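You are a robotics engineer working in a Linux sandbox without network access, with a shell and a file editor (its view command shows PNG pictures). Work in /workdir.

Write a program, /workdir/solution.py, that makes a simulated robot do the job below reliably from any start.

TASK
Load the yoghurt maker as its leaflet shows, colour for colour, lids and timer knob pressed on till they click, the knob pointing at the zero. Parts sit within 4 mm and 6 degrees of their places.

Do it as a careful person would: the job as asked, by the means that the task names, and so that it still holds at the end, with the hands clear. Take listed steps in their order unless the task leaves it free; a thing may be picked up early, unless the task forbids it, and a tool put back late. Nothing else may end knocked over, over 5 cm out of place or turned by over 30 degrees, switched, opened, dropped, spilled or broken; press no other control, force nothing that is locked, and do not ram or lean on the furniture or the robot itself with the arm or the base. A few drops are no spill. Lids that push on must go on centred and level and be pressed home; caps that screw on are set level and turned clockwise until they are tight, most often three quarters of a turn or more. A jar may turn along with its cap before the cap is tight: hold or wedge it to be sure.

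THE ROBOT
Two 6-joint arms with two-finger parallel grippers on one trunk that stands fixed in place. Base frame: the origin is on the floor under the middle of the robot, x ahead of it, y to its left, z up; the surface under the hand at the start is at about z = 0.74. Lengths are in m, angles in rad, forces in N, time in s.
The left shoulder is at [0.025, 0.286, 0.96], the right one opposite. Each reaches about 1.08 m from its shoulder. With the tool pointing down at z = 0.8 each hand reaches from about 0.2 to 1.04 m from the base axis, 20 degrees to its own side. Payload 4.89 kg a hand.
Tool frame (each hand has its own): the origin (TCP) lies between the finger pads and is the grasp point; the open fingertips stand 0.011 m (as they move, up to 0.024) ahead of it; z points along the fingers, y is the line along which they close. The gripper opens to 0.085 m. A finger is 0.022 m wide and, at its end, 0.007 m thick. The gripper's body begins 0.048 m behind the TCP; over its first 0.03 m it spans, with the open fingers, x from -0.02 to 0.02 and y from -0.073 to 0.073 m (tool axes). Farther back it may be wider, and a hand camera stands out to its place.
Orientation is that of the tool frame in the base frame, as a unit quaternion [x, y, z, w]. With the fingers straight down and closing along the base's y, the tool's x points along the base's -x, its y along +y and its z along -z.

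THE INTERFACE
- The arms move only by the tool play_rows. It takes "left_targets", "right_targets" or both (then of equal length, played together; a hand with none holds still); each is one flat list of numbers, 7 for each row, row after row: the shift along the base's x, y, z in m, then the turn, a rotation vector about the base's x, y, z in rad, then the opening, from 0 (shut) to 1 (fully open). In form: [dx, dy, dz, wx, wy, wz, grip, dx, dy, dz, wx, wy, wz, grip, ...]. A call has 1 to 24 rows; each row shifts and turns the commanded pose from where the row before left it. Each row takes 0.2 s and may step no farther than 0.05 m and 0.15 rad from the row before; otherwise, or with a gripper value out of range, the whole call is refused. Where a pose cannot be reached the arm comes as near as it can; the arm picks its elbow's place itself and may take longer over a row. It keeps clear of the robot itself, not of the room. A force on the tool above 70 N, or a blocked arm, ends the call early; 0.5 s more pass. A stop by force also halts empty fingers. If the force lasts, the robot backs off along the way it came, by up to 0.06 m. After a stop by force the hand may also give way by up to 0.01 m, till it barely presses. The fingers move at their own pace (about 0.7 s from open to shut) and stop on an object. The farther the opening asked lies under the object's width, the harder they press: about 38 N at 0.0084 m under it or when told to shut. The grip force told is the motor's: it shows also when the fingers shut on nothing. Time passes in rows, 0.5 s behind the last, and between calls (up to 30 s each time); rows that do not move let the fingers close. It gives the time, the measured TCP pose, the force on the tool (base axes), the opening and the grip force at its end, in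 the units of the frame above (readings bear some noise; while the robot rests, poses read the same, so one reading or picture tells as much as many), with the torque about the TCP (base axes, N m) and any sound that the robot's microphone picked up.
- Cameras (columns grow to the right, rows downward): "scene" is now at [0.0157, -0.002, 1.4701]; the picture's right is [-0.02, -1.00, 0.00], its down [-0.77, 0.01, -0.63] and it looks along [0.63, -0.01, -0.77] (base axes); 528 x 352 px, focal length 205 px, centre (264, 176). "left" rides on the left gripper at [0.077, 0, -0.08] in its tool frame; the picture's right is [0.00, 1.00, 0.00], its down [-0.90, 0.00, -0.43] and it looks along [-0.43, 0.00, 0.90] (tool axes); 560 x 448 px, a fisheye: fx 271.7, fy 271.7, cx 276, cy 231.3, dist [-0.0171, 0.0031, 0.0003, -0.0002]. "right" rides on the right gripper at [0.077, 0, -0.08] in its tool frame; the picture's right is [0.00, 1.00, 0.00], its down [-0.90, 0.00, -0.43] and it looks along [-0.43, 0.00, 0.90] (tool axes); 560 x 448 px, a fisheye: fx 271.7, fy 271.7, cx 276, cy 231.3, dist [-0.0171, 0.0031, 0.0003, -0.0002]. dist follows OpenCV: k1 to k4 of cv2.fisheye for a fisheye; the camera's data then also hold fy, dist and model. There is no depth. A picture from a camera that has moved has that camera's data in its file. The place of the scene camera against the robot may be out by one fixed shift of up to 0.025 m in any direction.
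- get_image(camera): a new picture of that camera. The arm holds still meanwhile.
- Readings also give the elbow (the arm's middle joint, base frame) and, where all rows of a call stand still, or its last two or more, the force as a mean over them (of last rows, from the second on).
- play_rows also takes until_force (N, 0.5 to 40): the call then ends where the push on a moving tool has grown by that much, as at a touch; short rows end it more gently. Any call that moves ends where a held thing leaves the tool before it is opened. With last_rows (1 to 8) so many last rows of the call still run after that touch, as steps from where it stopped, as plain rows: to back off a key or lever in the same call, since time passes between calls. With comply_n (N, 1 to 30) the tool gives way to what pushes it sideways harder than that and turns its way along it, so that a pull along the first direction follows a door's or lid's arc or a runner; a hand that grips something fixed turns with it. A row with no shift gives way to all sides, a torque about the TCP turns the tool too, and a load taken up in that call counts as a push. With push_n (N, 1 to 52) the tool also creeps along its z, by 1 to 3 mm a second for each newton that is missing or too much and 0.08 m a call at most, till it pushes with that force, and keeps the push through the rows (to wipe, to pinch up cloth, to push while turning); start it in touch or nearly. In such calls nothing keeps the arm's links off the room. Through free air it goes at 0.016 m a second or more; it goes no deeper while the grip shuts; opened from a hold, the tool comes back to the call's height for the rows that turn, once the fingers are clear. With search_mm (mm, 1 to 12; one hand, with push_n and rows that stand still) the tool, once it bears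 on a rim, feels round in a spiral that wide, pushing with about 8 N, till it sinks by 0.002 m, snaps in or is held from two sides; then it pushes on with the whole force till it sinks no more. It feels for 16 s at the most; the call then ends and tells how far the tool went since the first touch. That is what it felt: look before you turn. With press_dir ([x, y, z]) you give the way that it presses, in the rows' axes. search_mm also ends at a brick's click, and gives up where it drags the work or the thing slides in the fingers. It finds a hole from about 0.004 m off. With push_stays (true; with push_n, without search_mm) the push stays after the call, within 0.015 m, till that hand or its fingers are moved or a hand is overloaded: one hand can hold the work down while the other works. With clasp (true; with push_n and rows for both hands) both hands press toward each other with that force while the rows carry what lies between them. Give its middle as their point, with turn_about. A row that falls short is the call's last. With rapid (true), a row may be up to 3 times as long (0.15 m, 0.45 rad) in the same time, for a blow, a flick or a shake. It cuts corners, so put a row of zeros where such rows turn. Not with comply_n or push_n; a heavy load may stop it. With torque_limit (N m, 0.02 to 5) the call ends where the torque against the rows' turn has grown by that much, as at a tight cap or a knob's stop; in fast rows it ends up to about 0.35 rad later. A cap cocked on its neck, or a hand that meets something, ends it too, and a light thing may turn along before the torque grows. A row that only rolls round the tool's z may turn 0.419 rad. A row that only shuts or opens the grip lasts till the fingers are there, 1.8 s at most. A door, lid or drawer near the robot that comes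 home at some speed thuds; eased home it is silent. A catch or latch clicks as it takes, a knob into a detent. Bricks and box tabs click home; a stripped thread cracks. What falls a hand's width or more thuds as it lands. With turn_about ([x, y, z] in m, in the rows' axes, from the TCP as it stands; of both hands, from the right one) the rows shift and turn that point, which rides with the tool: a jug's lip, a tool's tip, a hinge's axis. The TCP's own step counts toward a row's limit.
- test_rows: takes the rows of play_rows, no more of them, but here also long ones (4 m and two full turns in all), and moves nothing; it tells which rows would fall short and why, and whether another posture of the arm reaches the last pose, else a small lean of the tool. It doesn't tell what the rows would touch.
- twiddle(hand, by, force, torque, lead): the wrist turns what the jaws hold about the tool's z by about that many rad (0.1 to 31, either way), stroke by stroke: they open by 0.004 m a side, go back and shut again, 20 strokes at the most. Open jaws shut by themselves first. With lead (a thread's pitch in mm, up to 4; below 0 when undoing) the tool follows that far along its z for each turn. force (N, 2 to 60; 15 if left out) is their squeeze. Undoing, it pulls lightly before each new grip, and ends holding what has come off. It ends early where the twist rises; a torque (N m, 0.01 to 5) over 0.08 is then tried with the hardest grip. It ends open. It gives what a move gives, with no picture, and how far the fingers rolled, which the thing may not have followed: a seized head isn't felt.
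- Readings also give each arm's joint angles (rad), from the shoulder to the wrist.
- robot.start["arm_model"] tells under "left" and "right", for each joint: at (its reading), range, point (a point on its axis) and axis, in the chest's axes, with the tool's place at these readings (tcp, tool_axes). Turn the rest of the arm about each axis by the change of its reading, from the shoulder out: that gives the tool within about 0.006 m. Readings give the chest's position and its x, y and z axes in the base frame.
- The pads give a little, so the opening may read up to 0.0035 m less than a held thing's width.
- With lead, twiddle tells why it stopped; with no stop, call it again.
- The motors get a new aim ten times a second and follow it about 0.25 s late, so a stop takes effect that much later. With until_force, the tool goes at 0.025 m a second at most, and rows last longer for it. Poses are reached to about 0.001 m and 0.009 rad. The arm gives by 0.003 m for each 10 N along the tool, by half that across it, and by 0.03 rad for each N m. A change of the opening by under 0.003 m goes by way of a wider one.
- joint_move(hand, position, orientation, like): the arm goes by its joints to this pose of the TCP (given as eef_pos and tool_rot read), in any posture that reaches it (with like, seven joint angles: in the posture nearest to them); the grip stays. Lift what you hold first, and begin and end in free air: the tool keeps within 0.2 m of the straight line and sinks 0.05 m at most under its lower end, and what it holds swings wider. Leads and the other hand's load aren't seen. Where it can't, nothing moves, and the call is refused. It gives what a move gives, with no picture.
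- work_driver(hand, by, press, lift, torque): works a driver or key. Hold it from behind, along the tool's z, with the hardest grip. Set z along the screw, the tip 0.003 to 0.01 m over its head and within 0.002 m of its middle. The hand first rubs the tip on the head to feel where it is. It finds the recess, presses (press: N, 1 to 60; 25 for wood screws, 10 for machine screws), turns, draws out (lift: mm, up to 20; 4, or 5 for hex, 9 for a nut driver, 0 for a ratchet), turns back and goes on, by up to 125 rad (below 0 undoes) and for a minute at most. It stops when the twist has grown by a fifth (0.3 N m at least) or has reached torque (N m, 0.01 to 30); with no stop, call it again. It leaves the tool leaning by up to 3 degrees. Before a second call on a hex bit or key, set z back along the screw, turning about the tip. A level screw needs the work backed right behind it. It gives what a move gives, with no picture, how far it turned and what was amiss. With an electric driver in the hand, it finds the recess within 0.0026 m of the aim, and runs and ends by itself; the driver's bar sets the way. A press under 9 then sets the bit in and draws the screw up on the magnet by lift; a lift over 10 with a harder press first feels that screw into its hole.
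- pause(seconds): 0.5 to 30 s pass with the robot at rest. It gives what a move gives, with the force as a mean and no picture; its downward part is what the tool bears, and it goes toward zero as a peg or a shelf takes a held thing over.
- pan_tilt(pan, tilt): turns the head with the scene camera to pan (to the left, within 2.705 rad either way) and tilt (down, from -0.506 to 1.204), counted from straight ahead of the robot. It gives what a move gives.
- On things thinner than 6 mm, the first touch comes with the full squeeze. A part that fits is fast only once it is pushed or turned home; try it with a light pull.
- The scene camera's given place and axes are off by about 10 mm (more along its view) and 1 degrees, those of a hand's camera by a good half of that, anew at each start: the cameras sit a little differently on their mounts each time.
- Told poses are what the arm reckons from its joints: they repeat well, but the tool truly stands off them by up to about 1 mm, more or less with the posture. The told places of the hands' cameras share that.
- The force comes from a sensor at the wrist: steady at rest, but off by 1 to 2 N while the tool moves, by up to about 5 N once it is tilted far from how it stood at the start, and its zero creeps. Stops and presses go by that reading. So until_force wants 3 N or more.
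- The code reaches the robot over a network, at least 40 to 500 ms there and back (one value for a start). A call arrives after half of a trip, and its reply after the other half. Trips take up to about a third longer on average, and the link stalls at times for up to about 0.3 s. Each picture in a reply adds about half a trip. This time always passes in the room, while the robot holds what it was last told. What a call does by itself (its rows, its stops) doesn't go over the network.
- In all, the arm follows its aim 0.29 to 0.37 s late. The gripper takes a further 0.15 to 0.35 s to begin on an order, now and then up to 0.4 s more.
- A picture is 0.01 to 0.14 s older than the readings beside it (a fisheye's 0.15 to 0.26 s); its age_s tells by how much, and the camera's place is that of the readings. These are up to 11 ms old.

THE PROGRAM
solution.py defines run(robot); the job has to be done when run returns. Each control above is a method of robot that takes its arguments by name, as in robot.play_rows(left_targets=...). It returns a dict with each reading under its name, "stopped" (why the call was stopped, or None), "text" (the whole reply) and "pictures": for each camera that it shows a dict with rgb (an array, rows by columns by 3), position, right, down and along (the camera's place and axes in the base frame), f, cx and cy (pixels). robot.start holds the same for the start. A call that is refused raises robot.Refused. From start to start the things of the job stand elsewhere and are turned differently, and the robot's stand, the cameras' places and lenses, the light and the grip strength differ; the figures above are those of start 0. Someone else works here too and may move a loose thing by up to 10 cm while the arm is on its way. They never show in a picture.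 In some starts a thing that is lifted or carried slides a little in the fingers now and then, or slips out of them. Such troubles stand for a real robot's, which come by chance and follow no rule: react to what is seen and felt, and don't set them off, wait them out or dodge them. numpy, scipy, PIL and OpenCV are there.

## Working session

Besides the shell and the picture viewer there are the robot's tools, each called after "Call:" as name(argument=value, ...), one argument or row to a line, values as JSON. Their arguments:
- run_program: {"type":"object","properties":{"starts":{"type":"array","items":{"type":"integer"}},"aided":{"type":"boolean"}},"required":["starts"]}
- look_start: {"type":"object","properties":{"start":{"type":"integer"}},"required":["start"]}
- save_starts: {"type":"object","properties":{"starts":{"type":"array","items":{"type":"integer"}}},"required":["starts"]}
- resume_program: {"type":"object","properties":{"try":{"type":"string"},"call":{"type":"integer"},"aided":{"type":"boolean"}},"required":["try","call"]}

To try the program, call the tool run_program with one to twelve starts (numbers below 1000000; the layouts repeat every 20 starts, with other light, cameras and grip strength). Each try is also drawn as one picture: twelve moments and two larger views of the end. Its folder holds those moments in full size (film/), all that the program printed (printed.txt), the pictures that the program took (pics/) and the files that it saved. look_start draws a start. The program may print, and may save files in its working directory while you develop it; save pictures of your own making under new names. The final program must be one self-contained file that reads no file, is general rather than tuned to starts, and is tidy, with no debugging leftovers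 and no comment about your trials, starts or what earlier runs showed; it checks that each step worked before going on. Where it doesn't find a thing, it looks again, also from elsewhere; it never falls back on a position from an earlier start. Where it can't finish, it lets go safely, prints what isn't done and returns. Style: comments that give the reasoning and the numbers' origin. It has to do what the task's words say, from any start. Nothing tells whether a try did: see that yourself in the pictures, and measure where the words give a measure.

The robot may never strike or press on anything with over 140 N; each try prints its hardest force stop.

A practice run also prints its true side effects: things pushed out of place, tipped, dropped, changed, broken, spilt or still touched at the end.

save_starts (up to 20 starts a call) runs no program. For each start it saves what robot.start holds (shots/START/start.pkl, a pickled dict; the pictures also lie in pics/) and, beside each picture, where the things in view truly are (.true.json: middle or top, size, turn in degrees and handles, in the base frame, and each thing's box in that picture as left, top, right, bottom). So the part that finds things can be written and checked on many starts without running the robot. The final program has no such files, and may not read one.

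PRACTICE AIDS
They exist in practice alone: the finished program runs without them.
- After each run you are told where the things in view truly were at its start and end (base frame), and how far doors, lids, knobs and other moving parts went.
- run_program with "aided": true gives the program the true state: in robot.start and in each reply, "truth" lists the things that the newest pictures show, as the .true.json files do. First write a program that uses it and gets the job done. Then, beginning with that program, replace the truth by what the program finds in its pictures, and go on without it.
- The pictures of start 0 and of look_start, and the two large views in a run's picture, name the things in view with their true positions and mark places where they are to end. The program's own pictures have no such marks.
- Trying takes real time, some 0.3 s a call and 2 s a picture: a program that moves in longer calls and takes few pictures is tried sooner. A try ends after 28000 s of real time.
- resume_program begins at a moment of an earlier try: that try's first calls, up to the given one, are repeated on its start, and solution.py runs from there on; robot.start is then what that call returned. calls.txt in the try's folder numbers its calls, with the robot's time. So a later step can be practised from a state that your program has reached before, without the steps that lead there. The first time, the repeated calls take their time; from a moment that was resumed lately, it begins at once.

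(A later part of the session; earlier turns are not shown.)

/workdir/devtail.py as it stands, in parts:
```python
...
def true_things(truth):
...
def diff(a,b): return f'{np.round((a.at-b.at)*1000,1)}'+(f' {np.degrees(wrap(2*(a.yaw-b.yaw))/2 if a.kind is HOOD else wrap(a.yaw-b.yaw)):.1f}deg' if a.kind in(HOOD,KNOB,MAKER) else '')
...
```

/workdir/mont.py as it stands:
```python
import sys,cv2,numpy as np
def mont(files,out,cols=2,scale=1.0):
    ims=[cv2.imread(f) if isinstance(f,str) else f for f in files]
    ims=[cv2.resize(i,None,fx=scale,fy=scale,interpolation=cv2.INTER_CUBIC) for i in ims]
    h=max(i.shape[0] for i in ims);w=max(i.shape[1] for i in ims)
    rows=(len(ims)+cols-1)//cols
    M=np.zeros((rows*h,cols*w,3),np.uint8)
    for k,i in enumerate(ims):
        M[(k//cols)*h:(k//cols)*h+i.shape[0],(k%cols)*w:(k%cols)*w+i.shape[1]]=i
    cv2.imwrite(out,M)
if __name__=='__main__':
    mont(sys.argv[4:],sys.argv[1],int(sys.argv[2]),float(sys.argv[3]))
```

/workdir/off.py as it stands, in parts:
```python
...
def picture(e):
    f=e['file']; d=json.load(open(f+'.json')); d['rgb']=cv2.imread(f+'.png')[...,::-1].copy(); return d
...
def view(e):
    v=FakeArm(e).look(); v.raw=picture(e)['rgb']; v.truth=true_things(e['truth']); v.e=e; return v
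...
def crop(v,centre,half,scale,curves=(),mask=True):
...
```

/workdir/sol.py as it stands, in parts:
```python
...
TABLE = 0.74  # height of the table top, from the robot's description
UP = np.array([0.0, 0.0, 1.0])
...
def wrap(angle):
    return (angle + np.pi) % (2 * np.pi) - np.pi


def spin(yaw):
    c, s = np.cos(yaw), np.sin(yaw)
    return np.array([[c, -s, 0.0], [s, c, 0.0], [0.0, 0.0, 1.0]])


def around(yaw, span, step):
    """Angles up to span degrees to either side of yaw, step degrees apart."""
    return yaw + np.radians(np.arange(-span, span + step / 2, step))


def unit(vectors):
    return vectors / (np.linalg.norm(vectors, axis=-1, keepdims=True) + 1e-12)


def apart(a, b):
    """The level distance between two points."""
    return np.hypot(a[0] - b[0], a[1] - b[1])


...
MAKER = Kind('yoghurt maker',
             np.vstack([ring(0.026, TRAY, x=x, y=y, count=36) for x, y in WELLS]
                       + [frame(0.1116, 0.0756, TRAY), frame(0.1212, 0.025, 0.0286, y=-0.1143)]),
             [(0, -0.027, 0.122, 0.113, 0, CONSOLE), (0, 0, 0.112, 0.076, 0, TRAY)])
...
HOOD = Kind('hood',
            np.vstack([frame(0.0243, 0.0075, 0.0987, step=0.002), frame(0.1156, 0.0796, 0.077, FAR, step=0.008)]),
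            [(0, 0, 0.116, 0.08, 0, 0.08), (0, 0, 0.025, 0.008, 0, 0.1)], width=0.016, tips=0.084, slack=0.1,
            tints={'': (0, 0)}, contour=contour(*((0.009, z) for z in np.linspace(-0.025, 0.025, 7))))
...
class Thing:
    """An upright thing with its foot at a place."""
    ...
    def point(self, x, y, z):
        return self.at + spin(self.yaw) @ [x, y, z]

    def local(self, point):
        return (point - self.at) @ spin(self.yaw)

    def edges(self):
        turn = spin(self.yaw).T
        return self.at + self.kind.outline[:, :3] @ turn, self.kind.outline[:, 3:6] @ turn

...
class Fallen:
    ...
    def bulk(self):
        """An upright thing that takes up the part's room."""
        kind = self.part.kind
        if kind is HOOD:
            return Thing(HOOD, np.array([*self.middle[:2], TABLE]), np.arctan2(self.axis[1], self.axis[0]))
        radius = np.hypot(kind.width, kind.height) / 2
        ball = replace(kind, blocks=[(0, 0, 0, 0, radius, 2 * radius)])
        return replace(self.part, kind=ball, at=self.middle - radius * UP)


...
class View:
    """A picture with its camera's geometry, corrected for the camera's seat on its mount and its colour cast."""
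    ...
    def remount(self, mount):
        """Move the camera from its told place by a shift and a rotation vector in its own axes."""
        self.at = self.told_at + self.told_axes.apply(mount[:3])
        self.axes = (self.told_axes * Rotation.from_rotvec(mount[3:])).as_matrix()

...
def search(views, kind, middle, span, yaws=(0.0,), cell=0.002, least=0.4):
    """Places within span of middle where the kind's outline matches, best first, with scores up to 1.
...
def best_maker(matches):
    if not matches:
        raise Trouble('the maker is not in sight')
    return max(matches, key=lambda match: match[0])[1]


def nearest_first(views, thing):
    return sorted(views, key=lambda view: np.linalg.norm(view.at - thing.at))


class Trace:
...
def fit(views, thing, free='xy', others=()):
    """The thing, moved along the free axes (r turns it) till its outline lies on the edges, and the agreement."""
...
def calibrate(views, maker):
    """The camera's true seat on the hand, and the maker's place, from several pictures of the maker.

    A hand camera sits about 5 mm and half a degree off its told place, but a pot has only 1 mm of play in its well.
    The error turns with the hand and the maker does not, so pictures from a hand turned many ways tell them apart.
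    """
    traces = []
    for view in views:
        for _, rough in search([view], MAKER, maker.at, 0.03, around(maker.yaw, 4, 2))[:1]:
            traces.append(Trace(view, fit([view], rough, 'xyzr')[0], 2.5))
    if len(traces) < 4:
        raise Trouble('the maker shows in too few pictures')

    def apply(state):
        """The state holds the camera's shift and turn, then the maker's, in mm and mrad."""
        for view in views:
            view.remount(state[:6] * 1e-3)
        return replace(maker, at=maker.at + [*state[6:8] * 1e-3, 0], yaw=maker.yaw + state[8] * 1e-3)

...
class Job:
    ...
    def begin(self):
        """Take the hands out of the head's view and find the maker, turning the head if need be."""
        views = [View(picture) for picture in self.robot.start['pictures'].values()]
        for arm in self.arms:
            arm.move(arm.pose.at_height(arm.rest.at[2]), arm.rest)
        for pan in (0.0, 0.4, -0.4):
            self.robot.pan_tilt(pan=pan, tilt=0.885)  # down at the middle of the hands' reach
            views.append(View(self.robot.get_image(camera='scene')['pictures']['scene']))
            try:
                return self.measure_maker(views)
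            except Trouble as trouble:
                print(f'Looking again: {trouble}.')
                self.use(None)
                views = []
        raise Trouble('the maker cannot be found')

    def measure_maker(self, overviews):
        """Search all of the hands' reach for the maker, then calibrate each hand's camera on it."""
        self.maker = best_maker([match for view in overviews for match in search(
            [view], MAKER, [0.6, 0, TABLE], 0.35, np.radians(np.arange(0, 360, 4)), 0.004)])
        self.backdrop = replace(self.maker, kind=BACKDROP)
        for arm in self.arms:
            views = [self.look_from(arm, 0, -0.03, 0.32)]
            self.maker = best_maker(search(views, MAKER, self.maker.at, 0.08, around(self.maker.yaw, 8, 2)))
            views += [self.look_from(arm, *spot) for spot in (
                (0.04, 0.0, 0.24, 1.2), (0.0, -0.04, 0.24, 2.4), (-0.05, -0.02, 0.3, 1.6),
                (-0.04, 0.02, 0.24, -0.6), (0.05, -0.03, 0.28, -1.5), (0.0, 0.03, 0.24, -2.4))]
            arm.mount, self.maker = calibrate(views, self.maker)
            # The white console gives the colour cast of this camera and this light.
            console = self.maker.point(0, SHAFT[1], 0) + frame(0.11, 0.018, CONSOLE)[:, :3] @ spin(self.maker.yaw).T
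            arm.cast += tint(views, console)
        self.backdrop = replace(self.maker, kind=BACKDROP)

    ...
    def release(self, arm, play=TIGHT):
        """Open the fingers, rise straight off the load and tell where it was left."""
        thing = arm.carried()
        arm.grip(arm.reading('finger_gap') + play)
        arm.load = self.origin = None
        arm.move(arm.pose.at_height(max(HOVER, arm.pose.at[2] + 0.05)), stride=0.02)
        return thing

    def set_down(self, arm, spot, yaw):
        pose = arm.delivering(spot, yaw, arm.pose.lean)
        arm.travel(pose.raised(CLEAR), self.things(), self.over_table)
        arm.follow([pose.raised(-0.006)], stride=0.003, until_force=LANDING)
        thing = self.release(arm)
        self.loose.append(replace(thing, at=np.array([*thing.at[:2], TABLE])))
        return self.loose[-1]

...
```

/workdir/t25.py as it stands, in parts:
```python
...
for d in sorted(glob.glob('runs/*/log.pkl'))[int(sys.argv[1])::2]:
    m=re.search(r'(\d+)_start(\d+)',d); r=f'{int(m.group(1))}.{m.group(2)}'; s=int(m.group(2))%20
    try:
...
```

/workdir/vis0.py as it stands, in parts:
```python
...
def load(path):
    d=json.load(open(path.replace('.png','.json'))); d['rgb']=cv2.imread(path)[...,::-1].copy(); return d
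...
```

```bash
cd /workdir; cat > t28.py <<'E'
import sys
exec(open('off.py').read())
def rawview(f,gap=0.0853,mount=np.zeros(6)):
    d=json.load(open(f+'.json')); r,dn,al=(np.array(d[k]) for k in('right','down','along'))
    x=-0.90*dn-0.43*al; z=-0.43*dn+0.90*al; x,z=unit(x),unit(z); y=r
    at=np.array(d['position'])-0.077*x+0.08*z; yaw=np.arctan2(-y[0],y[1]); lean=np.arctan2(z@spin(yaw)[:,0],-z[2])
    return view(dict(file=f,cam=f.split('_')[-1],mount=mount,pose=(at,yaw,lean),gap=gap,truth=None))
def cal(V,mk,verbose):
    rough=best_maker(search(V[:1],MAKER,mk.at,0.08,around(mk.yaw,8,2))); out=[]
    if verbose:
        for v in V:
            m=search([v],MAKER,rough.at,0.03,around(rough.yaw,4,2))
            if m: t,a=fit([v],m[0][1],'xyzr'); print('  view %.2f'%m[0][0],diff(t,mk),'%.2f'%a)
            else: print('  none')
    global agreement
    A=agreement; seen=[]
    def ag(tr,th): r=A(tr,th); seen.append((r,[round(float(A([t],th)),2) for t in tr])); return r
    agreement=ag
    try: m,p=calibrate(V,rough); res=(m*1000).round(1),diff(p,mk)
    except Trouble as e: res=e
    agreement=A; print('%.2f'%seen[-1][0],seen[-1][1],res)
if __name__=='__main__':
    F=sorted(f[:-4] for f in glob.glob('runs/037_start207/pics/*_left.png'))[1:15]
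    mk=Thing(MAKER,np.array([0.725,-0.01,TABLE]),np.radians(-45))
    for k in (0,7): cal([rawview(f) for f in F[k:k+7]],mk,True)
    cv2.imwrite('v/l.png',np.vstack([np.hstack([cv2.imread(f+'.png') for f in F[k:k+3]]) for k in (0,3)]))
E
python3 t28.py
```

```text
  view 0.49 [-3.8 -2.1  6.7] 0.2deg 0.29
  none
  view 0.41 [-7.2 -4.8  3.7] -0.1deg 0.25
  view 0.43 [-8.7 -7.8 -0.3] -1.0deg 0.18
  view 0.44 [-11.5   3.9   2.7] 0.1deg 0.30
  view 0.42 [-5.4  9.7  5.6] 0.3deg 0.28
  view 0.45 [-3.5  1.8  5.1] 0.1deg 0.31
0.23 [0.22, 0.16, 0.17, 0.34, 0.25, 0.25] the pictures of the maker disagree
  view 0.49 [-3.2 -3.6  3.8] 0.2deg 0.27
  none
  view 0.42 [-5.5 -2.5  2.3] -0.1deg 0.24
  view 0.42 [-6.2 -5.5  3.3] -0.0deg 0.29
  view 0.45 [-10.9   4.3   3.7] 0.1deg 0.31
  view 0.42 [-5.7 10.1  4.9] 0.3deg 0.27
  view 0.45 [-3.1  1.7  5.1] 0.1deg 0.33
0.24 [0.26, 0.18, 0.18, 0.38, 0.29, 0.16] the pictures of the maker disagree
```

View /workdir/v/l.png

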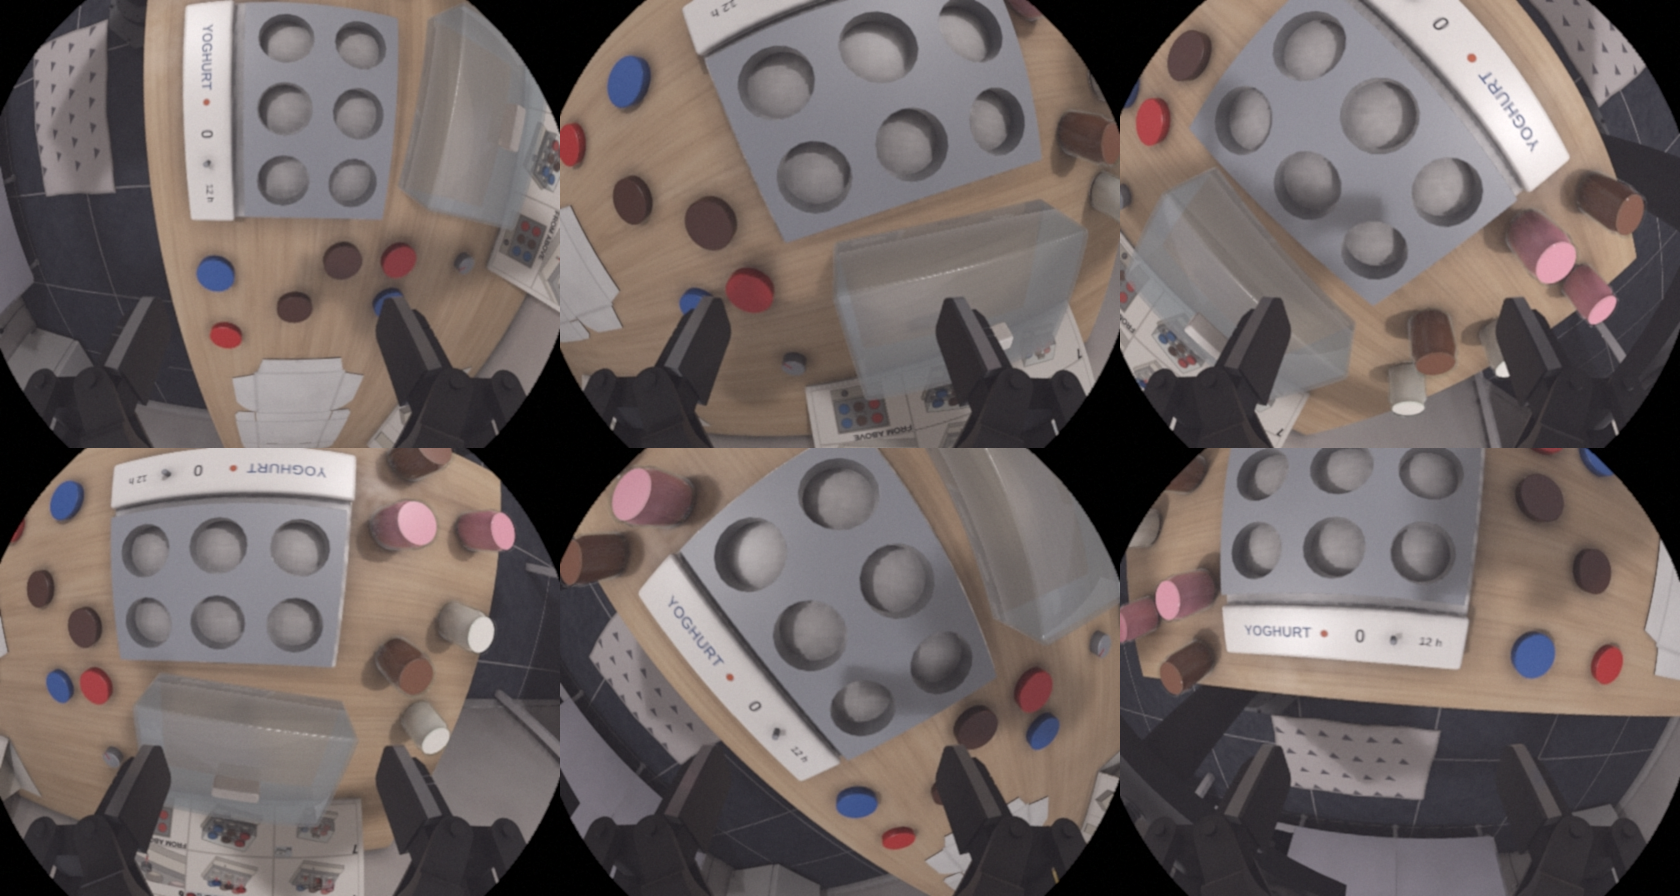

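Call:
save_starts(
  starts=[207,201],
)

```text
shots/207: start.pkl, pics/000_scene.true.json, pics/000_right.true.json, pics/000_left.true.json
shots/201: start.pkl, pics/000_scene.true.json, pics/000_right.true.json, pics/000_left.true.json
```

```bash
cd /workdir; cat > t29.py <<'E'
import pickle,glob,numpy as np
from scipy.spatial.transform import Rotation as R
for s in [0,1,2,3,7,10,201,207]:
    st=pickle.load(open(f'shots/{s}/start.pkl','rb'))
    for side in('left','right'):
        p=st['pictures'][side]; M=R.from_quat(st[side+'_tool_rot']).as_matrix()
        print(s,side,((np.array(p['position'])-st[side+'_eef_pos'])@M).round(4),(np.array(p['along'])@M).round(3),(np.array(p['right'])@M).round(3),p['f'],p.get('fy'),p['cx'],p['cy'],p['dist'],p['rgb'].shape)
E
python3 t29.py; cat runs/037_start207/pics/000_left.json; echo; cat runs/037_start207/pics/043_left.json; echo; cat runs/037_start207/printed.txt
```

```text
0 left [ 0.0768  0.0008 -0.0809] [-0.43  -0.001  0.903] [-0.     1.     0.001] 271.7 271.7 276.0 231.3 [-0.0171  0.0031  0.0003 -0.0002] (448, 560, 3)
0 right [ 0.0767 -0.0001 -0.0796] [-0.43   0.     0.903] [-0.001  1.    -0.001] 271.7 271.7 276.0 231.3 [-0.0171  0.0031  0.0003 -0.0002] (448, 560, 3)
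1 left [ 0.0762 -0.0003 -0.0812] [-0.429  0.001  0.903] [ 0.002  1.    -0.001] 271.7 271.7 276.0 231.3 [-0.0171  0.0031  0.0003 -0.0002] (448, 560, 3)
1 right [ 0.0768 -0.0001 -0.0799] [-0.429  0.001  0.903] [ 0.001  1.    -0.   ] 271.7 271.7 276.0 231.3 [-0.0171  0.0031  0.0003 -0.0002] (448, 560, 3)
2 left [ 0.0766 -0.0008 -0.0809] [-0.43   0.001  0.903] [ 0.002  1.    -0.   ] 271.7 271.7 276.0 231.3 [-0.0171  0.0031  0.0003 -0.0002] (448, 560, 3)
2 right [ 0.077  -0.0001 -0.0797] [-0.43   0.001  0.903] [ 0.001  1.    -0.001] 271.7 271.7 276.0 231.3 [-0.0171  0.0031  0.0003 -0.0002] (448, 560, 3)
3 left [ 0.0771 -0.0002 -0.0805] [-0.432 -0.     0.902] [-0.  1.  0.] 271.7 271.7 276.0 231.3 [-0.0171  0.0031  0.0003 -0.0002] (448, 560, 3)
3 right [ 0.0767  0.0002 -0.0797] [-0.432  0.     0.902] [ 0.  1. -0.] 271.7 271.7 276.0 231.3 [-0.0171  0.0031  0.0003 -0.0002] (448, 560, 3)
7 left [ 0.0775 -0.0002 -0.0809] [-0.43   0.     0.903] [-0.001  1.    -0.   ] 271.7 271.7 276.0 231.3 [-0.0171  0.0031  0.0003 -0.0002] (448, 560, 3)
7 right [ 0.0771  0.     -0.0798] [-0.43   0.001  0.903] [ 0.     1.    -0.001] 271.7 271.7 276.0 231.3 [-0.0171  0.0031  0.0003 -0.0002] (448, 560, 3)
10 left [ 0.077   0.0006 -0.0808] [-0.43   0.     0.903] [0.001 1.    0.   ] 271.7 271.7 276.0 231.3 [-0.0171  0.0031  0.0003 -0.0002] (448, 560, 3)
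10 right [ 0.0768  0.0001 -0.0799] [-0.429  0.     0.903] [0.001 1.    0.   ] 271.7 271.7 276.0 231.3 [-0.0171  0.0031  0.0003 -0.0002] (448, 560, 3)
201 left [ 0.0771  0.0003 -0.0802] [-0.43   0.     0.903] [0. 1. 0.] 271.7 271.7 276.0 231.3 [-0.0171  0.0031  0.0003 -0.0002] (448, 560, 3)
201 right [ 0.077   0.0002 -0.0799] [-0.43   0.001  0.903] [-0.001  1.    -0.001] 271.7 271.7 276.0 231.3 [-0.0171  0.0031  0.0003 -0.0002] (448, 560, 3)
207 left [ 0.0772 -0.0004 -0.0807] [-0.431  0.     0.902] [ 0.  1. -0.] 271.7 271.7 276.0 231.3 [-0.0171  0.0031  0.0003 -0.0002] (448, 560, 3)
207 right [ 0.0771  0.     -0.0797] [-0.43  -0.     0.903] [0.    1.    0.001] 271.7 271.7 276.0 231.3 [-0.0171  0.0031  0.0003 -0.0002] (448, 560, 3)
{"position": [0.585, 0.2941, 1.169], "right": [-0.0003, 1.0, 0.0002], "down": [0.9025, 0.0002, 0.4308], "along": [0.4308, 0.0003, -0.9025], "f": 271.7, "cx": 276.0, "cy": 231.3, "fy": 271.7, "dist": [-0.0171, 0.0031, 0.0003, -0.0002], "model": "fisheye", "age_s": 0.231}
{"position": [0.6997, -0.0425, 1.0633], "right": [0.692, 0.7219, -0.0023], "down": [0.6542, -0.6257, 0.4249], "along": [0.3052, -0.2956, -0.9052], "f": 271.7, "cx": 276.0, "cy": 231.3, "fy": 271.7, "dist": [-0.0171, 0.0031, 0.0003, -0.0002], "model": "fisheye", "age_s": 0.243}
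Looking again: the pictures of the maker disagree.
The yoghurt maker is loaded.
```

```bash
cd /workdir; cat > t30.py <<'E'
exec(open('t28.py').read().split("if __name__")[0])
F=sorted(f[:-4] for f in glob.glob('runs/037_start207/pics/*_left.png'))[1:15]
mk=Thing(MAKER,np.array([0.725,-0.01,TABLE]),np.radians(-45)); ims=[]
for f in (F[0],F[3]):
    v=rawview(f); m=search([v],MAKER,mk.at,0.03,around(mk.yaw,4,2)); t,a=fit([v],m[0][1],'xyzr'); print(a,v.e['pose'])
    ims.append(crop(v,t.point(0,-0.03,0.04),150,2.8,[(t.edges()[0],(0,0,255))]))
cv2.imwrite('v/l.png',np.hstack(ims))
E
python3 t30.py
```

```text
0.28772701051214294 (array([ 0.74593751, -0.09492936,  0.9815973 ]), np.float64(-0.7663750676475555), np.float64(-0.0026775554339148726))
0.1760793336835053 (array([0.72151122, 0.06101944, 0.9614869 ]), np.float64(0.8359074181920438), np.float64(-0.0028151321519092162))
```

View /workdir/v/l.png

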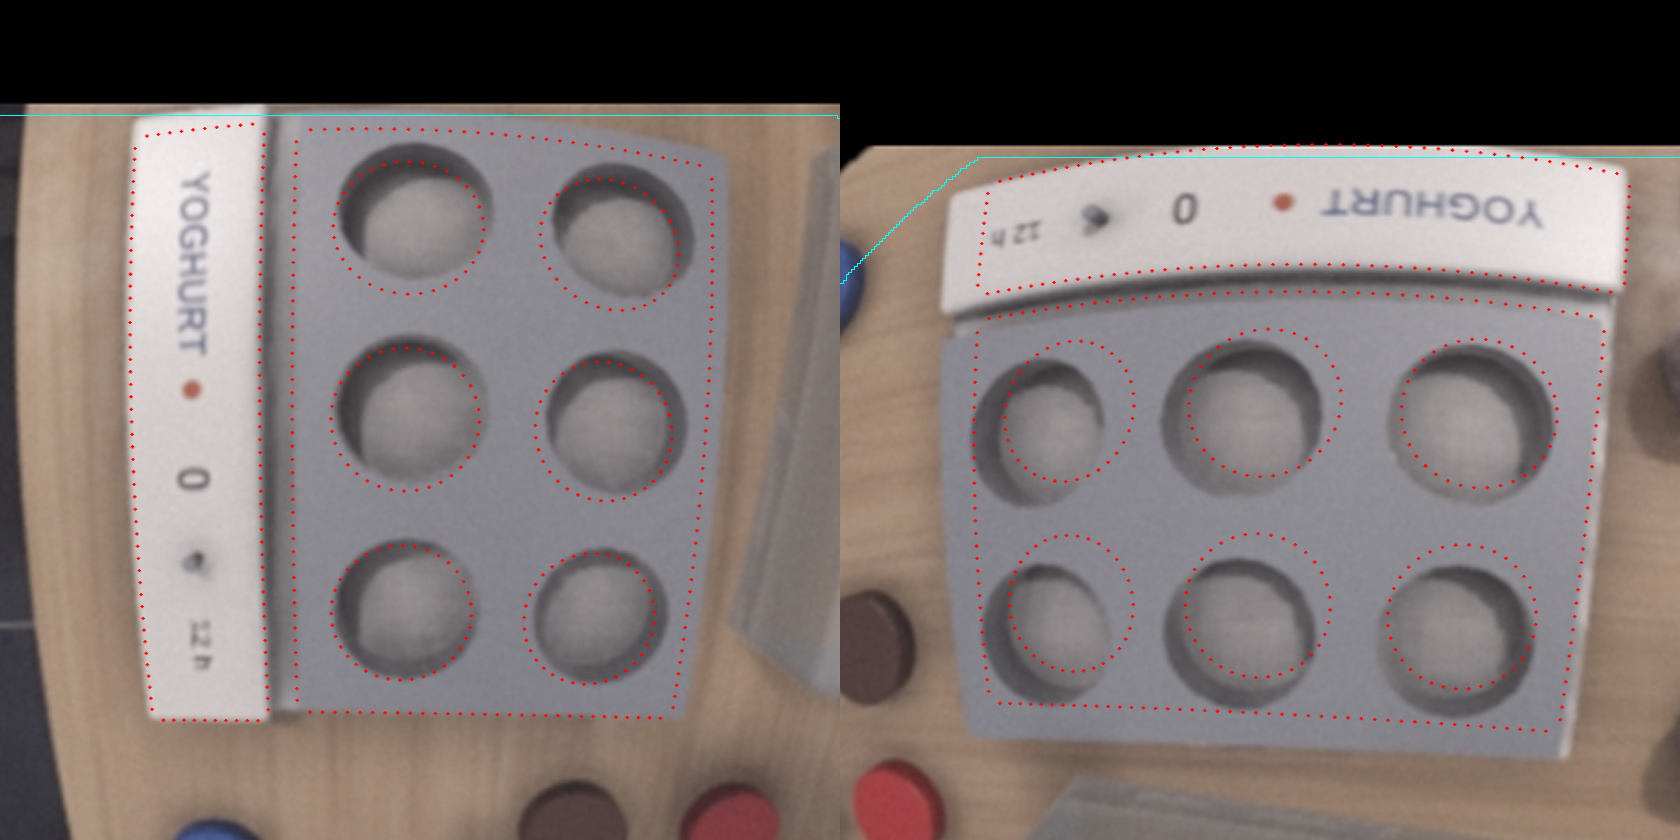

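```bash
cd /workdir; python3 - <<'E'
s=open('sol.py').read()
def rep(old,new):
    global s
    assert s.count(old)==1,(s.count(old),old)
    s=s.replace(old,new)
rep('''def nearest_first(views, thing):''','''def sightings(view, maker, span, turn):
    """Matches for the maker, best first, in a picture whose camera may be 25 mm nearer or farther than told."""
    matches = [match for rise in np.linspace(-0.024, 0.024, 7)
               for match in search([view], MAKER, maker.at + rise * UP, span, around(maker.yaw, turn, 2))]
    return sorted(matches, key=lambda match: -match[0])


def nearest_first(views, thing):''')
rep('''        for _, rough in search([view], MAKER, maker.at, 0.03, around(maker.yaw, 4, 2))[:1]:
''','''        for _, rough in sightings(view, maker, 0.05, 4)[:1]:
''')
rep('''            self.maker = best_maker(search(views, MAKER, self.maker.at, 0.08, around(self.maker.yaw, 8, 2)))
''','''            self.maker = best_maker(sightings(views[0], self.maker, 0.08, 8)).on_table()
''')
rep('''    def local(self, point):
        return (point - self.at) @ spin(self.yaw)
''','''    def local(self, point):
        return (point - self.at) @ spin(self.yaw)

    def on_table(self):
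        return replace(self, at=np.array([*self.at[:2], TABLE]))
''')
rep('''        thing = self.release(arm)
        self.loose.append(replace(thing, at=np.array([*thing.at[:2], TABLE])))
''','''        self.loose.append(self.release(arm).on_table())
''')
rep('''            return Thing(HOOD, np.array([*self.middle[:2], TABLE]), np.arctan2(self.axis[1], self.axis[0]))
''','''            return Thing(HOOD, self.middle, np.arctan2(self.axis[1], self.axis[0])).on_table()
''')
open('sol.py','w').write(s)
E
cat > t31.py <<'E'
import re,time,sys
exec(open('t28.py').read().split("def cal(")[0])
def run_cal(V,mk):
    rough=best_maker(sightings(V[0],mk,0.08,8)).on_table()
    global agreement
    A=agreement; seen=[]
    def ag(tr,th): seen.append(A(tr,th)); return seen[-1]
    agreement=ag
    try: return (*calibrate(V,rough),seen[-1])
    finally: agreement=A
part=int(sys.argv[1]); rng=np.random.default_rng(part)
if part==0:
    F=sorted(f[:-4] for f in glob.glob('runs/037_start207/pics/*_left.png'))[1:15]; mk=Thing(MAKER,np.array([0.725,-0.01,TABLE]),np.radians(-45))
    for k in (0,7): m,p,a=run_cal([rawview(f) for f in F[k:k+7]],mk); print(207,(m*1000).round(1),diff(p,mk),'%.2f'%a,flush=True)
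for d in sorted(glob.glob('runs/03[1456]*/log.pkl'))[part::2]:
    m=re.search(r'(\d+)_start(\d+)',d); r=f'{int(m.group(1))}.{m.group(2)}'; L=log(r)
    for side in('left','right'):
        E=[e for e in L if e['cam']==side and 'measure_maker' in e['stack']][:7]; m0=E[0]['mount']
        V=[view(dict(e,mount=np.zeros(6))) for e in E]; mk=[t for v in V for t in v.truth if t.kind is MAKER][0]
        err=np.r_[rng.uniform(-1,1,2)*0.015,rng.choice([-1,1])*rng.uniform(0.012,0.025),rng.uniform(-1,1,3)*np.radians(1.8)]
        for v in V:   # make the told place wrong by err
            v.remount(m0); true_at,true_ax=v.at.copy(),Rotation.from_matrix(v.axes)
            v.told_axes=true_ax*Rotation.from_rotvec(-err[3:]); v.told_at=true_at-v.told_axes.apply(err[:3]); v.remount(np.zeros(6))
        t0=time.process_time()
        try: mm,p,a=run_cal(V,replace(mk,at=mk.at+[0.02,-0.02,0])); res=f'{((mm-err)*1000).round(1)} {diff(p,mk)} {a:.2f}'
        except Trouble as e: res=str(e)
        print(r,side[0],'real',(m0*1000).round().astype(int),'made',(err*1000).round().astype(int),res,'%.0fs'%(time.process_time()-t0),flush=True)
E
export OMP_NUM_THREADS=1; timeout 550 python3 t31.py 0 > a0.txt 2>&1 & timeout 550 python3 t31.py 1 > a1.txt 2>&1; wait; cat a0.txt a1.txt | tr -s ' '
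```

```text
207 [ 1.2 -3.6 17.1 -5.5 2.2 2.4] [ 0.5 -0.4 0. ] -0.0deg 0.84
207 [ 1.3 -3.1 17.2 -4.1 1.6 2.1] [ 0.5 -0.3 0. ] -0.0deg 0.84
31.104 l real [ 2 -2 -4 14 -7 -10] made [ 4 -7 -12 20 26 7] [ 0. 0. 0. 0. -0. -0.] [ 0.1 -0.2 0. ] 0.1deg 0.88 4s
31.104 r real [ 0 2 10 1 8 1] made [ 7 1 -24 20 -31 22] [-0. -0.2 -0. -0.5 0.5 -0.8] [ 0.1 -0.4 0. ] -0.1deg 0.87 4s
31.106 l real [ -3 9 13 -3 8 -13] made [-14 7 23 3 -13 -5] [ 0. -0. 0. -0.1 -0.1 -0.1] [-0. -0.1 0. ] 0.2deg 0.81 4s
31.106 r real [ 3 4 1 -9 2 4] made [-14 -11 -21 9 7 -7] [ 0. -0. -0. -0. -0. 0.] [0.1 0.1 0. ] -0.1deg 0.86 4s
31.108 l real [ 1 5 -2 -2 -4 -3] made [ 15 14 -20 12 -7 -23] [-0. -0. -0. -0. 0. 0.] [-0.4 -1.3 0. ] 0.0deg 0.83 4s
31.108 r real [ 1 3 11 -4 -1 -2] made [ 7 1 16 -1 24 27] [-0. -0.2 -0.1 -0.8 0.5 -0.8] [ 0.6 -1. 0. ] 0.1deg 0.83 4s
34.109 l real [-1 -2 -4 -2 7 -5] made [ -4 2 -20 -10 -7 25] [-0. 0. 0. 0. 0. -0.] [ 0.4 -0.6 0. ] -0.0deg 0.90 4s
34.109 r real [ 1 -2 -5 -15 2 3] made [ -8 4 -13 21 18 -16] [ 0. -0. -0. -0. -0. 0.] [-0.3 -0.4 0. ] -0.1deg 0.89 4s
34.111 l real [-4 4 -2 2 4 1] made [ 11 -13 14 -3 19 -17] [-0. 0. 0. 0. -0. 0.] [-0.6 0.7 0. ] 0.0deg 0.84 3s
34.111 r real [ 5 3 -3 0 1 4] made [-13 -3 -15 -26 5 -13] [ 0. 0. 0. 0. -0. 0.] [-0.7 1.4 0. ] 0.1deg 0.84 4s
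35.110 l real [-7 0 -8 -5 6 -5] made [ 5 -9 17 -25 8 27] [-0. 0. 0. 0. 0. -0.] [-0.2 -0.8 0. ] 0.1deg 0.84 4s
35.110 r real [-3 8 -1 -7 9 -8] made [-2 14 18 -5 8 31] [ 0. 0. 0. 0. 0. -0.] [0.1 0. 0. ] 0.0deg 0.83 4s
35.114 l real [ 2 3 2 -15 -4 6] made [13 -1 18 2 18 -5] [ 0. -0. -0. -0. -0. 0.] [1.2 0.3 0. ] 0.1deg 0.88 4s
35.114 r real [ 6 1 -4 8 4 -4] made [ 7 6 24 -24 14 27] [ 0. 0. 0. 0. 0. -0.] [0.4 0.4 0. ] 0.0deg 0.87 4s
35.116 l real [ 5 -9 7 -10 3 -6] made [ 14 -15 -25 29 -22 30] [-0.1 0.2 0.1 0.7 0.3 -0.2] [1.4 0. 0. ] -0.1deg 0.86 3s
35.116 r real [ 2 5 -2 1 1 -1] made [ 12 10 18 -17 19 27] [ 0. 0. 0. 0. -0. -0.] [0.9 0.3 0. ] 0.1deg 0.85 4s
35.118 l real [ -1 0 -2 -15 -4 7] made [ -7 1 24 -29 15 7] [ 0. -0. -0. -0. -0. 0.] [0.9 0.3 0. ] 0.0deg 0.81 4s
35.118 r real [-3 0 -1 -3 -1 -3] made [-14 7 -12 16 1 27] [ 0. -0. -0. -0. -0. -0.] [ 0.2 -0. 0. ] 0.0deg 0.83 4s
36.125 l real [-3 -3 -8 -2 1 -3] made [-13 10 16 -4 29 4] [ 0. -0. -0. -0. -0. -0.] [ 0.3 -0.9 0. ] 0.0deg 0.86 4s
36.125 r real [-1 -3 -9 -9 -2 10] made [ -7 -8 -24 -17 -24 -13] [-0. -0. -0. -0. 0. 0.] [ 0.3 -0.2 0. ] -0.0deg 0.87 4s
31.105 l real [ 1 2 -5 -5 6 7] made [ 0 14 -24 -12 -5 21] [-0. 0. 0. 0. 0. -0.] [1.3 0.1 0. ] -0.0deg 0.84 4s
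31.105 r real [-2 11 -9 1 2 -6] made [ -3 1 -12 16 2 -11] [-0.2 -0.2 0. -0.4 1.1 -1.2] [ 0.2 -0.2 0. ] -0.0deg 0.82 4s
31.107 l real [ 0 -2 -1 4 -2 3] made [ 9 -6 -14 -6 -19 -15] [-0. 0. 0. 0. 0. 0.] [ 0.4 -0.6 0. ] -0.0deg 0.86 4s
31.107 r real [-3 -3 -3 3 -6 -3] made [ 8 -7 -18 30 29 14] [ 0. -0. -0. -0. -0. -0.] [0.5 0.2 0. ] 0.1deg 0.86 4s
31.109 l real [-1 -2 -4 -2 8 -5] made [ 1 -7 25 1 -24 8] [-0. -0. -0. -0. 0. -0.] [ 0.4 -0.5 0. ] 0.0deg 0.90 3s
31.109 r real [ 1 -3 -5 -15 1 3] made [ 8 3 -24 -29 2 -3] [-0. -0. -0. -0. -0. 0.] [-0.3 -0.5 0. ] -0.1deg 0.90 4s
34.110 l real [-7 0 -8 -5 6 -7] made [-13 4 20 -15 21 1] [-0. 0. -0. 0. 0. -0.] [-0.2 -0.7 0. ] 0.2deg 0.83 4s
34.110 r real [-3 8 -1 -8 9 -8] made [ 0 8 14 20 12 18] [ 0. -0. -0. -0. 0. -0.] [0.1 0. 0. ] -0.0deg 0.84 3s
34.112 l real [ 3 11 4 2 -5 12] made [ -9 9 -13 22 23 24] [ 0. -0. -0. -0. -0. 0.] [0.3 0.5 0. ] 0.0deg 0.83 4s
34.112 r real [ 4 -1 -3 11 4 2] made [ -1 -7 -12 9 14 21] [ 0. 0. 0. 0. -0. -0.] [ 0.5 -0.3 0. ] 0.0deg 0.88 4s
35.113 l real [ 0 1 -5 -1 -5 -7] made [ -7 -9 22 29 -22 -1] [ 0. -0. -0. -0. 0. -0.] [-0.2 0.4 0. ] -0.0deg 0.84 4s
35.113 r real [ 3 4 -8 -8 -8 2] made [ 12 -2 20 -30 11 26] [ 0. -0. -0. 0. -0. -0.] [ 0.4 -0.5 0. ] 0.0deg 0.85 4s
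35.115 l real [-2 -3 3 -4 0 4] made [ 10 12 -15 17 -18 21] [-0. -0. -0. -0. 0. -0.] [-0.1 -0.7 0. ] 0.0deg 0.86 4s
35.115 r real [ 1 3 2 4 -4 0] made [-13 10 14 -8 -12 12] [-0. 0. 0. 0. 0. -0.] [-0.1 0.1 0. ] 0.1deg 0.85 4s
35.117 l real [ -1 2 -3 -4 -5 -14] made [-10 -3 15 -5 -25 8] [ 0. 0. 0. 0. 0. -0.] [ 0.5 -0.4 0. ] 0.2deg 0.85 4s
35.117 r real [ -1 -1 -17 0 11 -1] made [ -4 7 -21 -4 23 8] [-0.5 0.3 0.1 1. 1.7 -0.7] [ 0.4 -0.2 0. ] 0.1deg 0.85 3s
35.119 l real [ 2 0 3 -3 -12 -10] made [ 9 -5 15 31 -16 -15] [-0. -0. -0. -0. -0. 0.] [-0.6 -0.1 0. ] 0.0deg 0.84 3s
35.119 r real [ 3 2 3 -1 1 4] made [-13 -7 22 12 -23 -8] [-0. -0. -0. -0. 0. 0.] [-0.4 0.2 0. ] 0.2deg 0.86 4s
36.130 l real [ 0 -1 8 1 -3 -10] made [-2 5 20 21 14 -8] [ 0. -0. -0. -0. -0. 0.] [ 0.1 -0. 0. ] 0.1deg 0.86 4s
36.130 r real [ 6 0 -4 -2 2 -8] made [ -2 -4 -13 -19 -14 -12] [-0. 0. 0. 0. 0. -0.] [0.5 0.6 0. ] 0.1deg 0.86 4s
```

```bash
cd /workdir; cat > t32.py <<'E'
import re,time,sys
exec(open('off.py').read())
LAY=pickle.load(open('layouts.pkl','rb')); part=int(sys.argv[1])
for d in (sorted(glob.glob('runs/03[57]_*'))+sorted(glob.glob('runs/034_*')))[part::2]:
    s=int(d.split('start')[1])%20; mk=[t for t in true_things(list(LAY[s].values())) if t.kind is MAKER][0]
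    f=sorted(glob.glob(d+'/pics/*_scene.png'))[1][:-4]; P=picture(dict(file=f)); out=[]; t0=time.process_time()
    for dz in (-0.06,-0.03,0,0.03,0.06):
        v=View(P,np.array([0,0,dz,0,0,0])); M=search([v],MAKER,[0.6,0,TABLE],0.35,np.radians(np.arange(0,360,4)),0.004,0.2)
        ok=lambda m:apart(m[1].at,mk.at)<0.09 and abs(wrap(m[1].yaw-mk.yaw))<0.14
        out.append('%.2f/%.2f'%(max([m[0] for m in M if ok(m)],default=0),max([m[0] for m in M if not ok(m)],default=0))+(' (%.0f)'%(1000*apart(M[0][1].at,mk.at)) if dz==0 else ''))
    print(d[5:],*out,'%.1fs'%((time.process_time()-t0)/5),flush=True)
E
export OMP_NUM_THREADS=1; timeout 550 python3 t32.py 0 > a0.txt 2>&1 & timeout 550 python3 t32.py 1 > a1.txt 2>&1; wait; cat a0.txt a1.txt | tr -s ' '
```

```text
035_start110 0.50/0.28 0.67/0.25 0.74/0.25 (20) 0.69/0.29 0.59/0.29 0.8s
035_start114 0.57/0.30 0.73/0.30 0.79/0.35 (16) 0.75/0.35 0.68/0.35 0.7s
035_start116 0.53/0.28 0.68/0.30 0.76/0.31 (17) 0.73/0.33 0.59/0.35 0.7s
035_start118 0.59/0.25 0.71/0.31 0.70/0.30 (21) 0.60/0.25 0.48/0.29 0.7s
037_start200 0.49/0.33 0.63/0.33 0.66/0.31 (19) 0.60/0.30 0.51/0.28 0.7s
037_start202 0.42/0.34 0.51/0.33 0.64/0.35 (33) 0.70/0.35 0.66/0.34 0.7s
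037_start204 0.40/0.28 0.53/0.31 0.63/0.31 (6) 0.65/0.33 0.60/0.34 0.8s
037_start206 0.46/0.32 0.59/0.32 0.73/0.29 (25) 0.75/0.31 0.67/0.33 0.8s
037_start208 0.51/0.39 0.67/0.38 0.75/0.38 (29) 0.73/0.34 0.68/0.32 0.8s
034_start109 0.60/0.28 0.74/0.30 0.78/0.32 (32) 0.75/0.34 0.64/0.35 0.8s
034_start111 0.54/0.29 0.67/0.30 0.70/0.30 (31) 0.62/0.30 0.54/0.28 0.7s
035_start113 0.61/0.35 0.74/0.35 0.75/0.36 (19) 0.69/0.37 0.59/0.32 0.8s
035_start115 0.43/0.25 0.52/0.25 0.68/0.32 (8) 0.74/0.31 0.67/0.32 0.7s
035_start117 0.44/0.35 0.57/0.35 0.71/0.35 (29) 0.78/0.34 0.72/0.33 0.7s
035_start119 0.56/0.27 0.65/0.28 0.67/0.31 (19) 0.57/0.33 0.48/0.36 0.7s
037_start201 0.52/0.26 0.67/0.28 0.78/0.28 (9) 0.75/0.25 0.64/0.28 0.8s
037_start203 0.46/0.33 0.58/0.35 0.73/0.35 (40) 0.77/0.35 0.71/0.33 0.8s
037_start205 0.44/0.34 0.55/0.34 0.72/0.34 (41) 0.77/0.34 0.69/0.31 0.8s
037_start207 0.56/0.32 0.70/0.32 0.75/0.32 (17) 0.67/0.29 0.59/0.29 0.8s
037_start209 0.54/0.28 0.69/0.30 0.76/0.33 (15) 0.73/0.33 0.64/0.34 0.8s
034_start110 0.50/0.28 0.67/0.25 0.74/0.25 (20) 0.69/0.29 0.59/0.29 0.8s
034_start112 0.43/0.34 0.54/0.35 0.66/0.35 (30) 0.70/0.36 0.65/0.39 0.7s
```

```bash
cd /workdir; ls; wc -l sol.py; diff sol.py solution.py | head -120
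```

```text
a0.txt
a1.txt
astdiff.py
ba0.py
build.py
devtail.py
drop.py
ev1.py
ev2.py
ev3.py
ev4.py
ev5.py
ev6.py
ev7.py
ev8.py
fal.py
flip.py
kn.py
knobt.py
layouts.pkl
lib0.py
m1.py
m2.py
m3.py
mc0.pkl
mc0.txt
mc1.pkl
mc1.txt
mkresume.py
mont.py
off.py
pics
pm.py
resume.py
rim.py
runs
shots
show.py
sol.py
sol_v1.py
sol_v2.py
sol_v3.py
sol_v4.py
sol_v5.py
solution.py
st.py
start0
stop.py
t1.py
t10.py
t11.py
t12.py
t13.py
t14.py
t15.py
t16.py
t17.py
t18.py
t19.py
t2.py
t20.py
t21.py
t22.py
t23.py
t24.py
t25.py
t26.py
t27.py
t28.py
t29.py
t3.py
t30.py
t31.py
t32.py
t4.py
t5.py
t6.py
t7.py
t8.py
t9.py
truthlib.py
v
vis0.py
x_test.py
1332 sol.py
159,161d158
<     def on_table(self):
<         return replace(self, at=np.array([*self.at[:2], TABLE]))
< 
188c185
<             return Thing(HOOD, self.middle, np.arctan2(self.axis[1], self.axis[0])).on_table()
---
>             return Thing(HOOD, np.array([*self.middle[:2], TABLE]), np.arctan2(self.axis[1], self.axis[0]))
355,361d351
< def sightings(view, maker, span, turn):
<     """Matches for the maker, best first, in a picture whose camera may be 25 mm nearer or farther than told."""
<     matches = [match for rise in np.linspace(-0.024, 0.024, 7)
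<                for match in search([view], MAKER, maker.at + rise * UP, span, around(maker.yaw, turn, 2))]
<     return sorted(matches, key=lambda match: -match[0])
< 
< 
427c417
<         for _, rough in sightings(view, maker, 0.05, 4)[:1]:
---
>         for _, rough in search([view], MAKER, maker.at, 0.03, around(maker.yaw, 4, 2))[:1]:
871c861
<             self.maker = best_maker(sightings(views[0], self.maker, 0.08, 8)).on_table()
---
>             self.maker = best_maker(search(views, MAKER, self.maker.at, 0.08, around(self.maker.yaw, 8, 2)))
1073c1063,1064
<         self.loose.append(self.release(arm).on_table())
---
>         thing = self.release(arm)
>         self.loose.append(replace(thing, at=np.array([*thing.at[:2], TABLE])))
```

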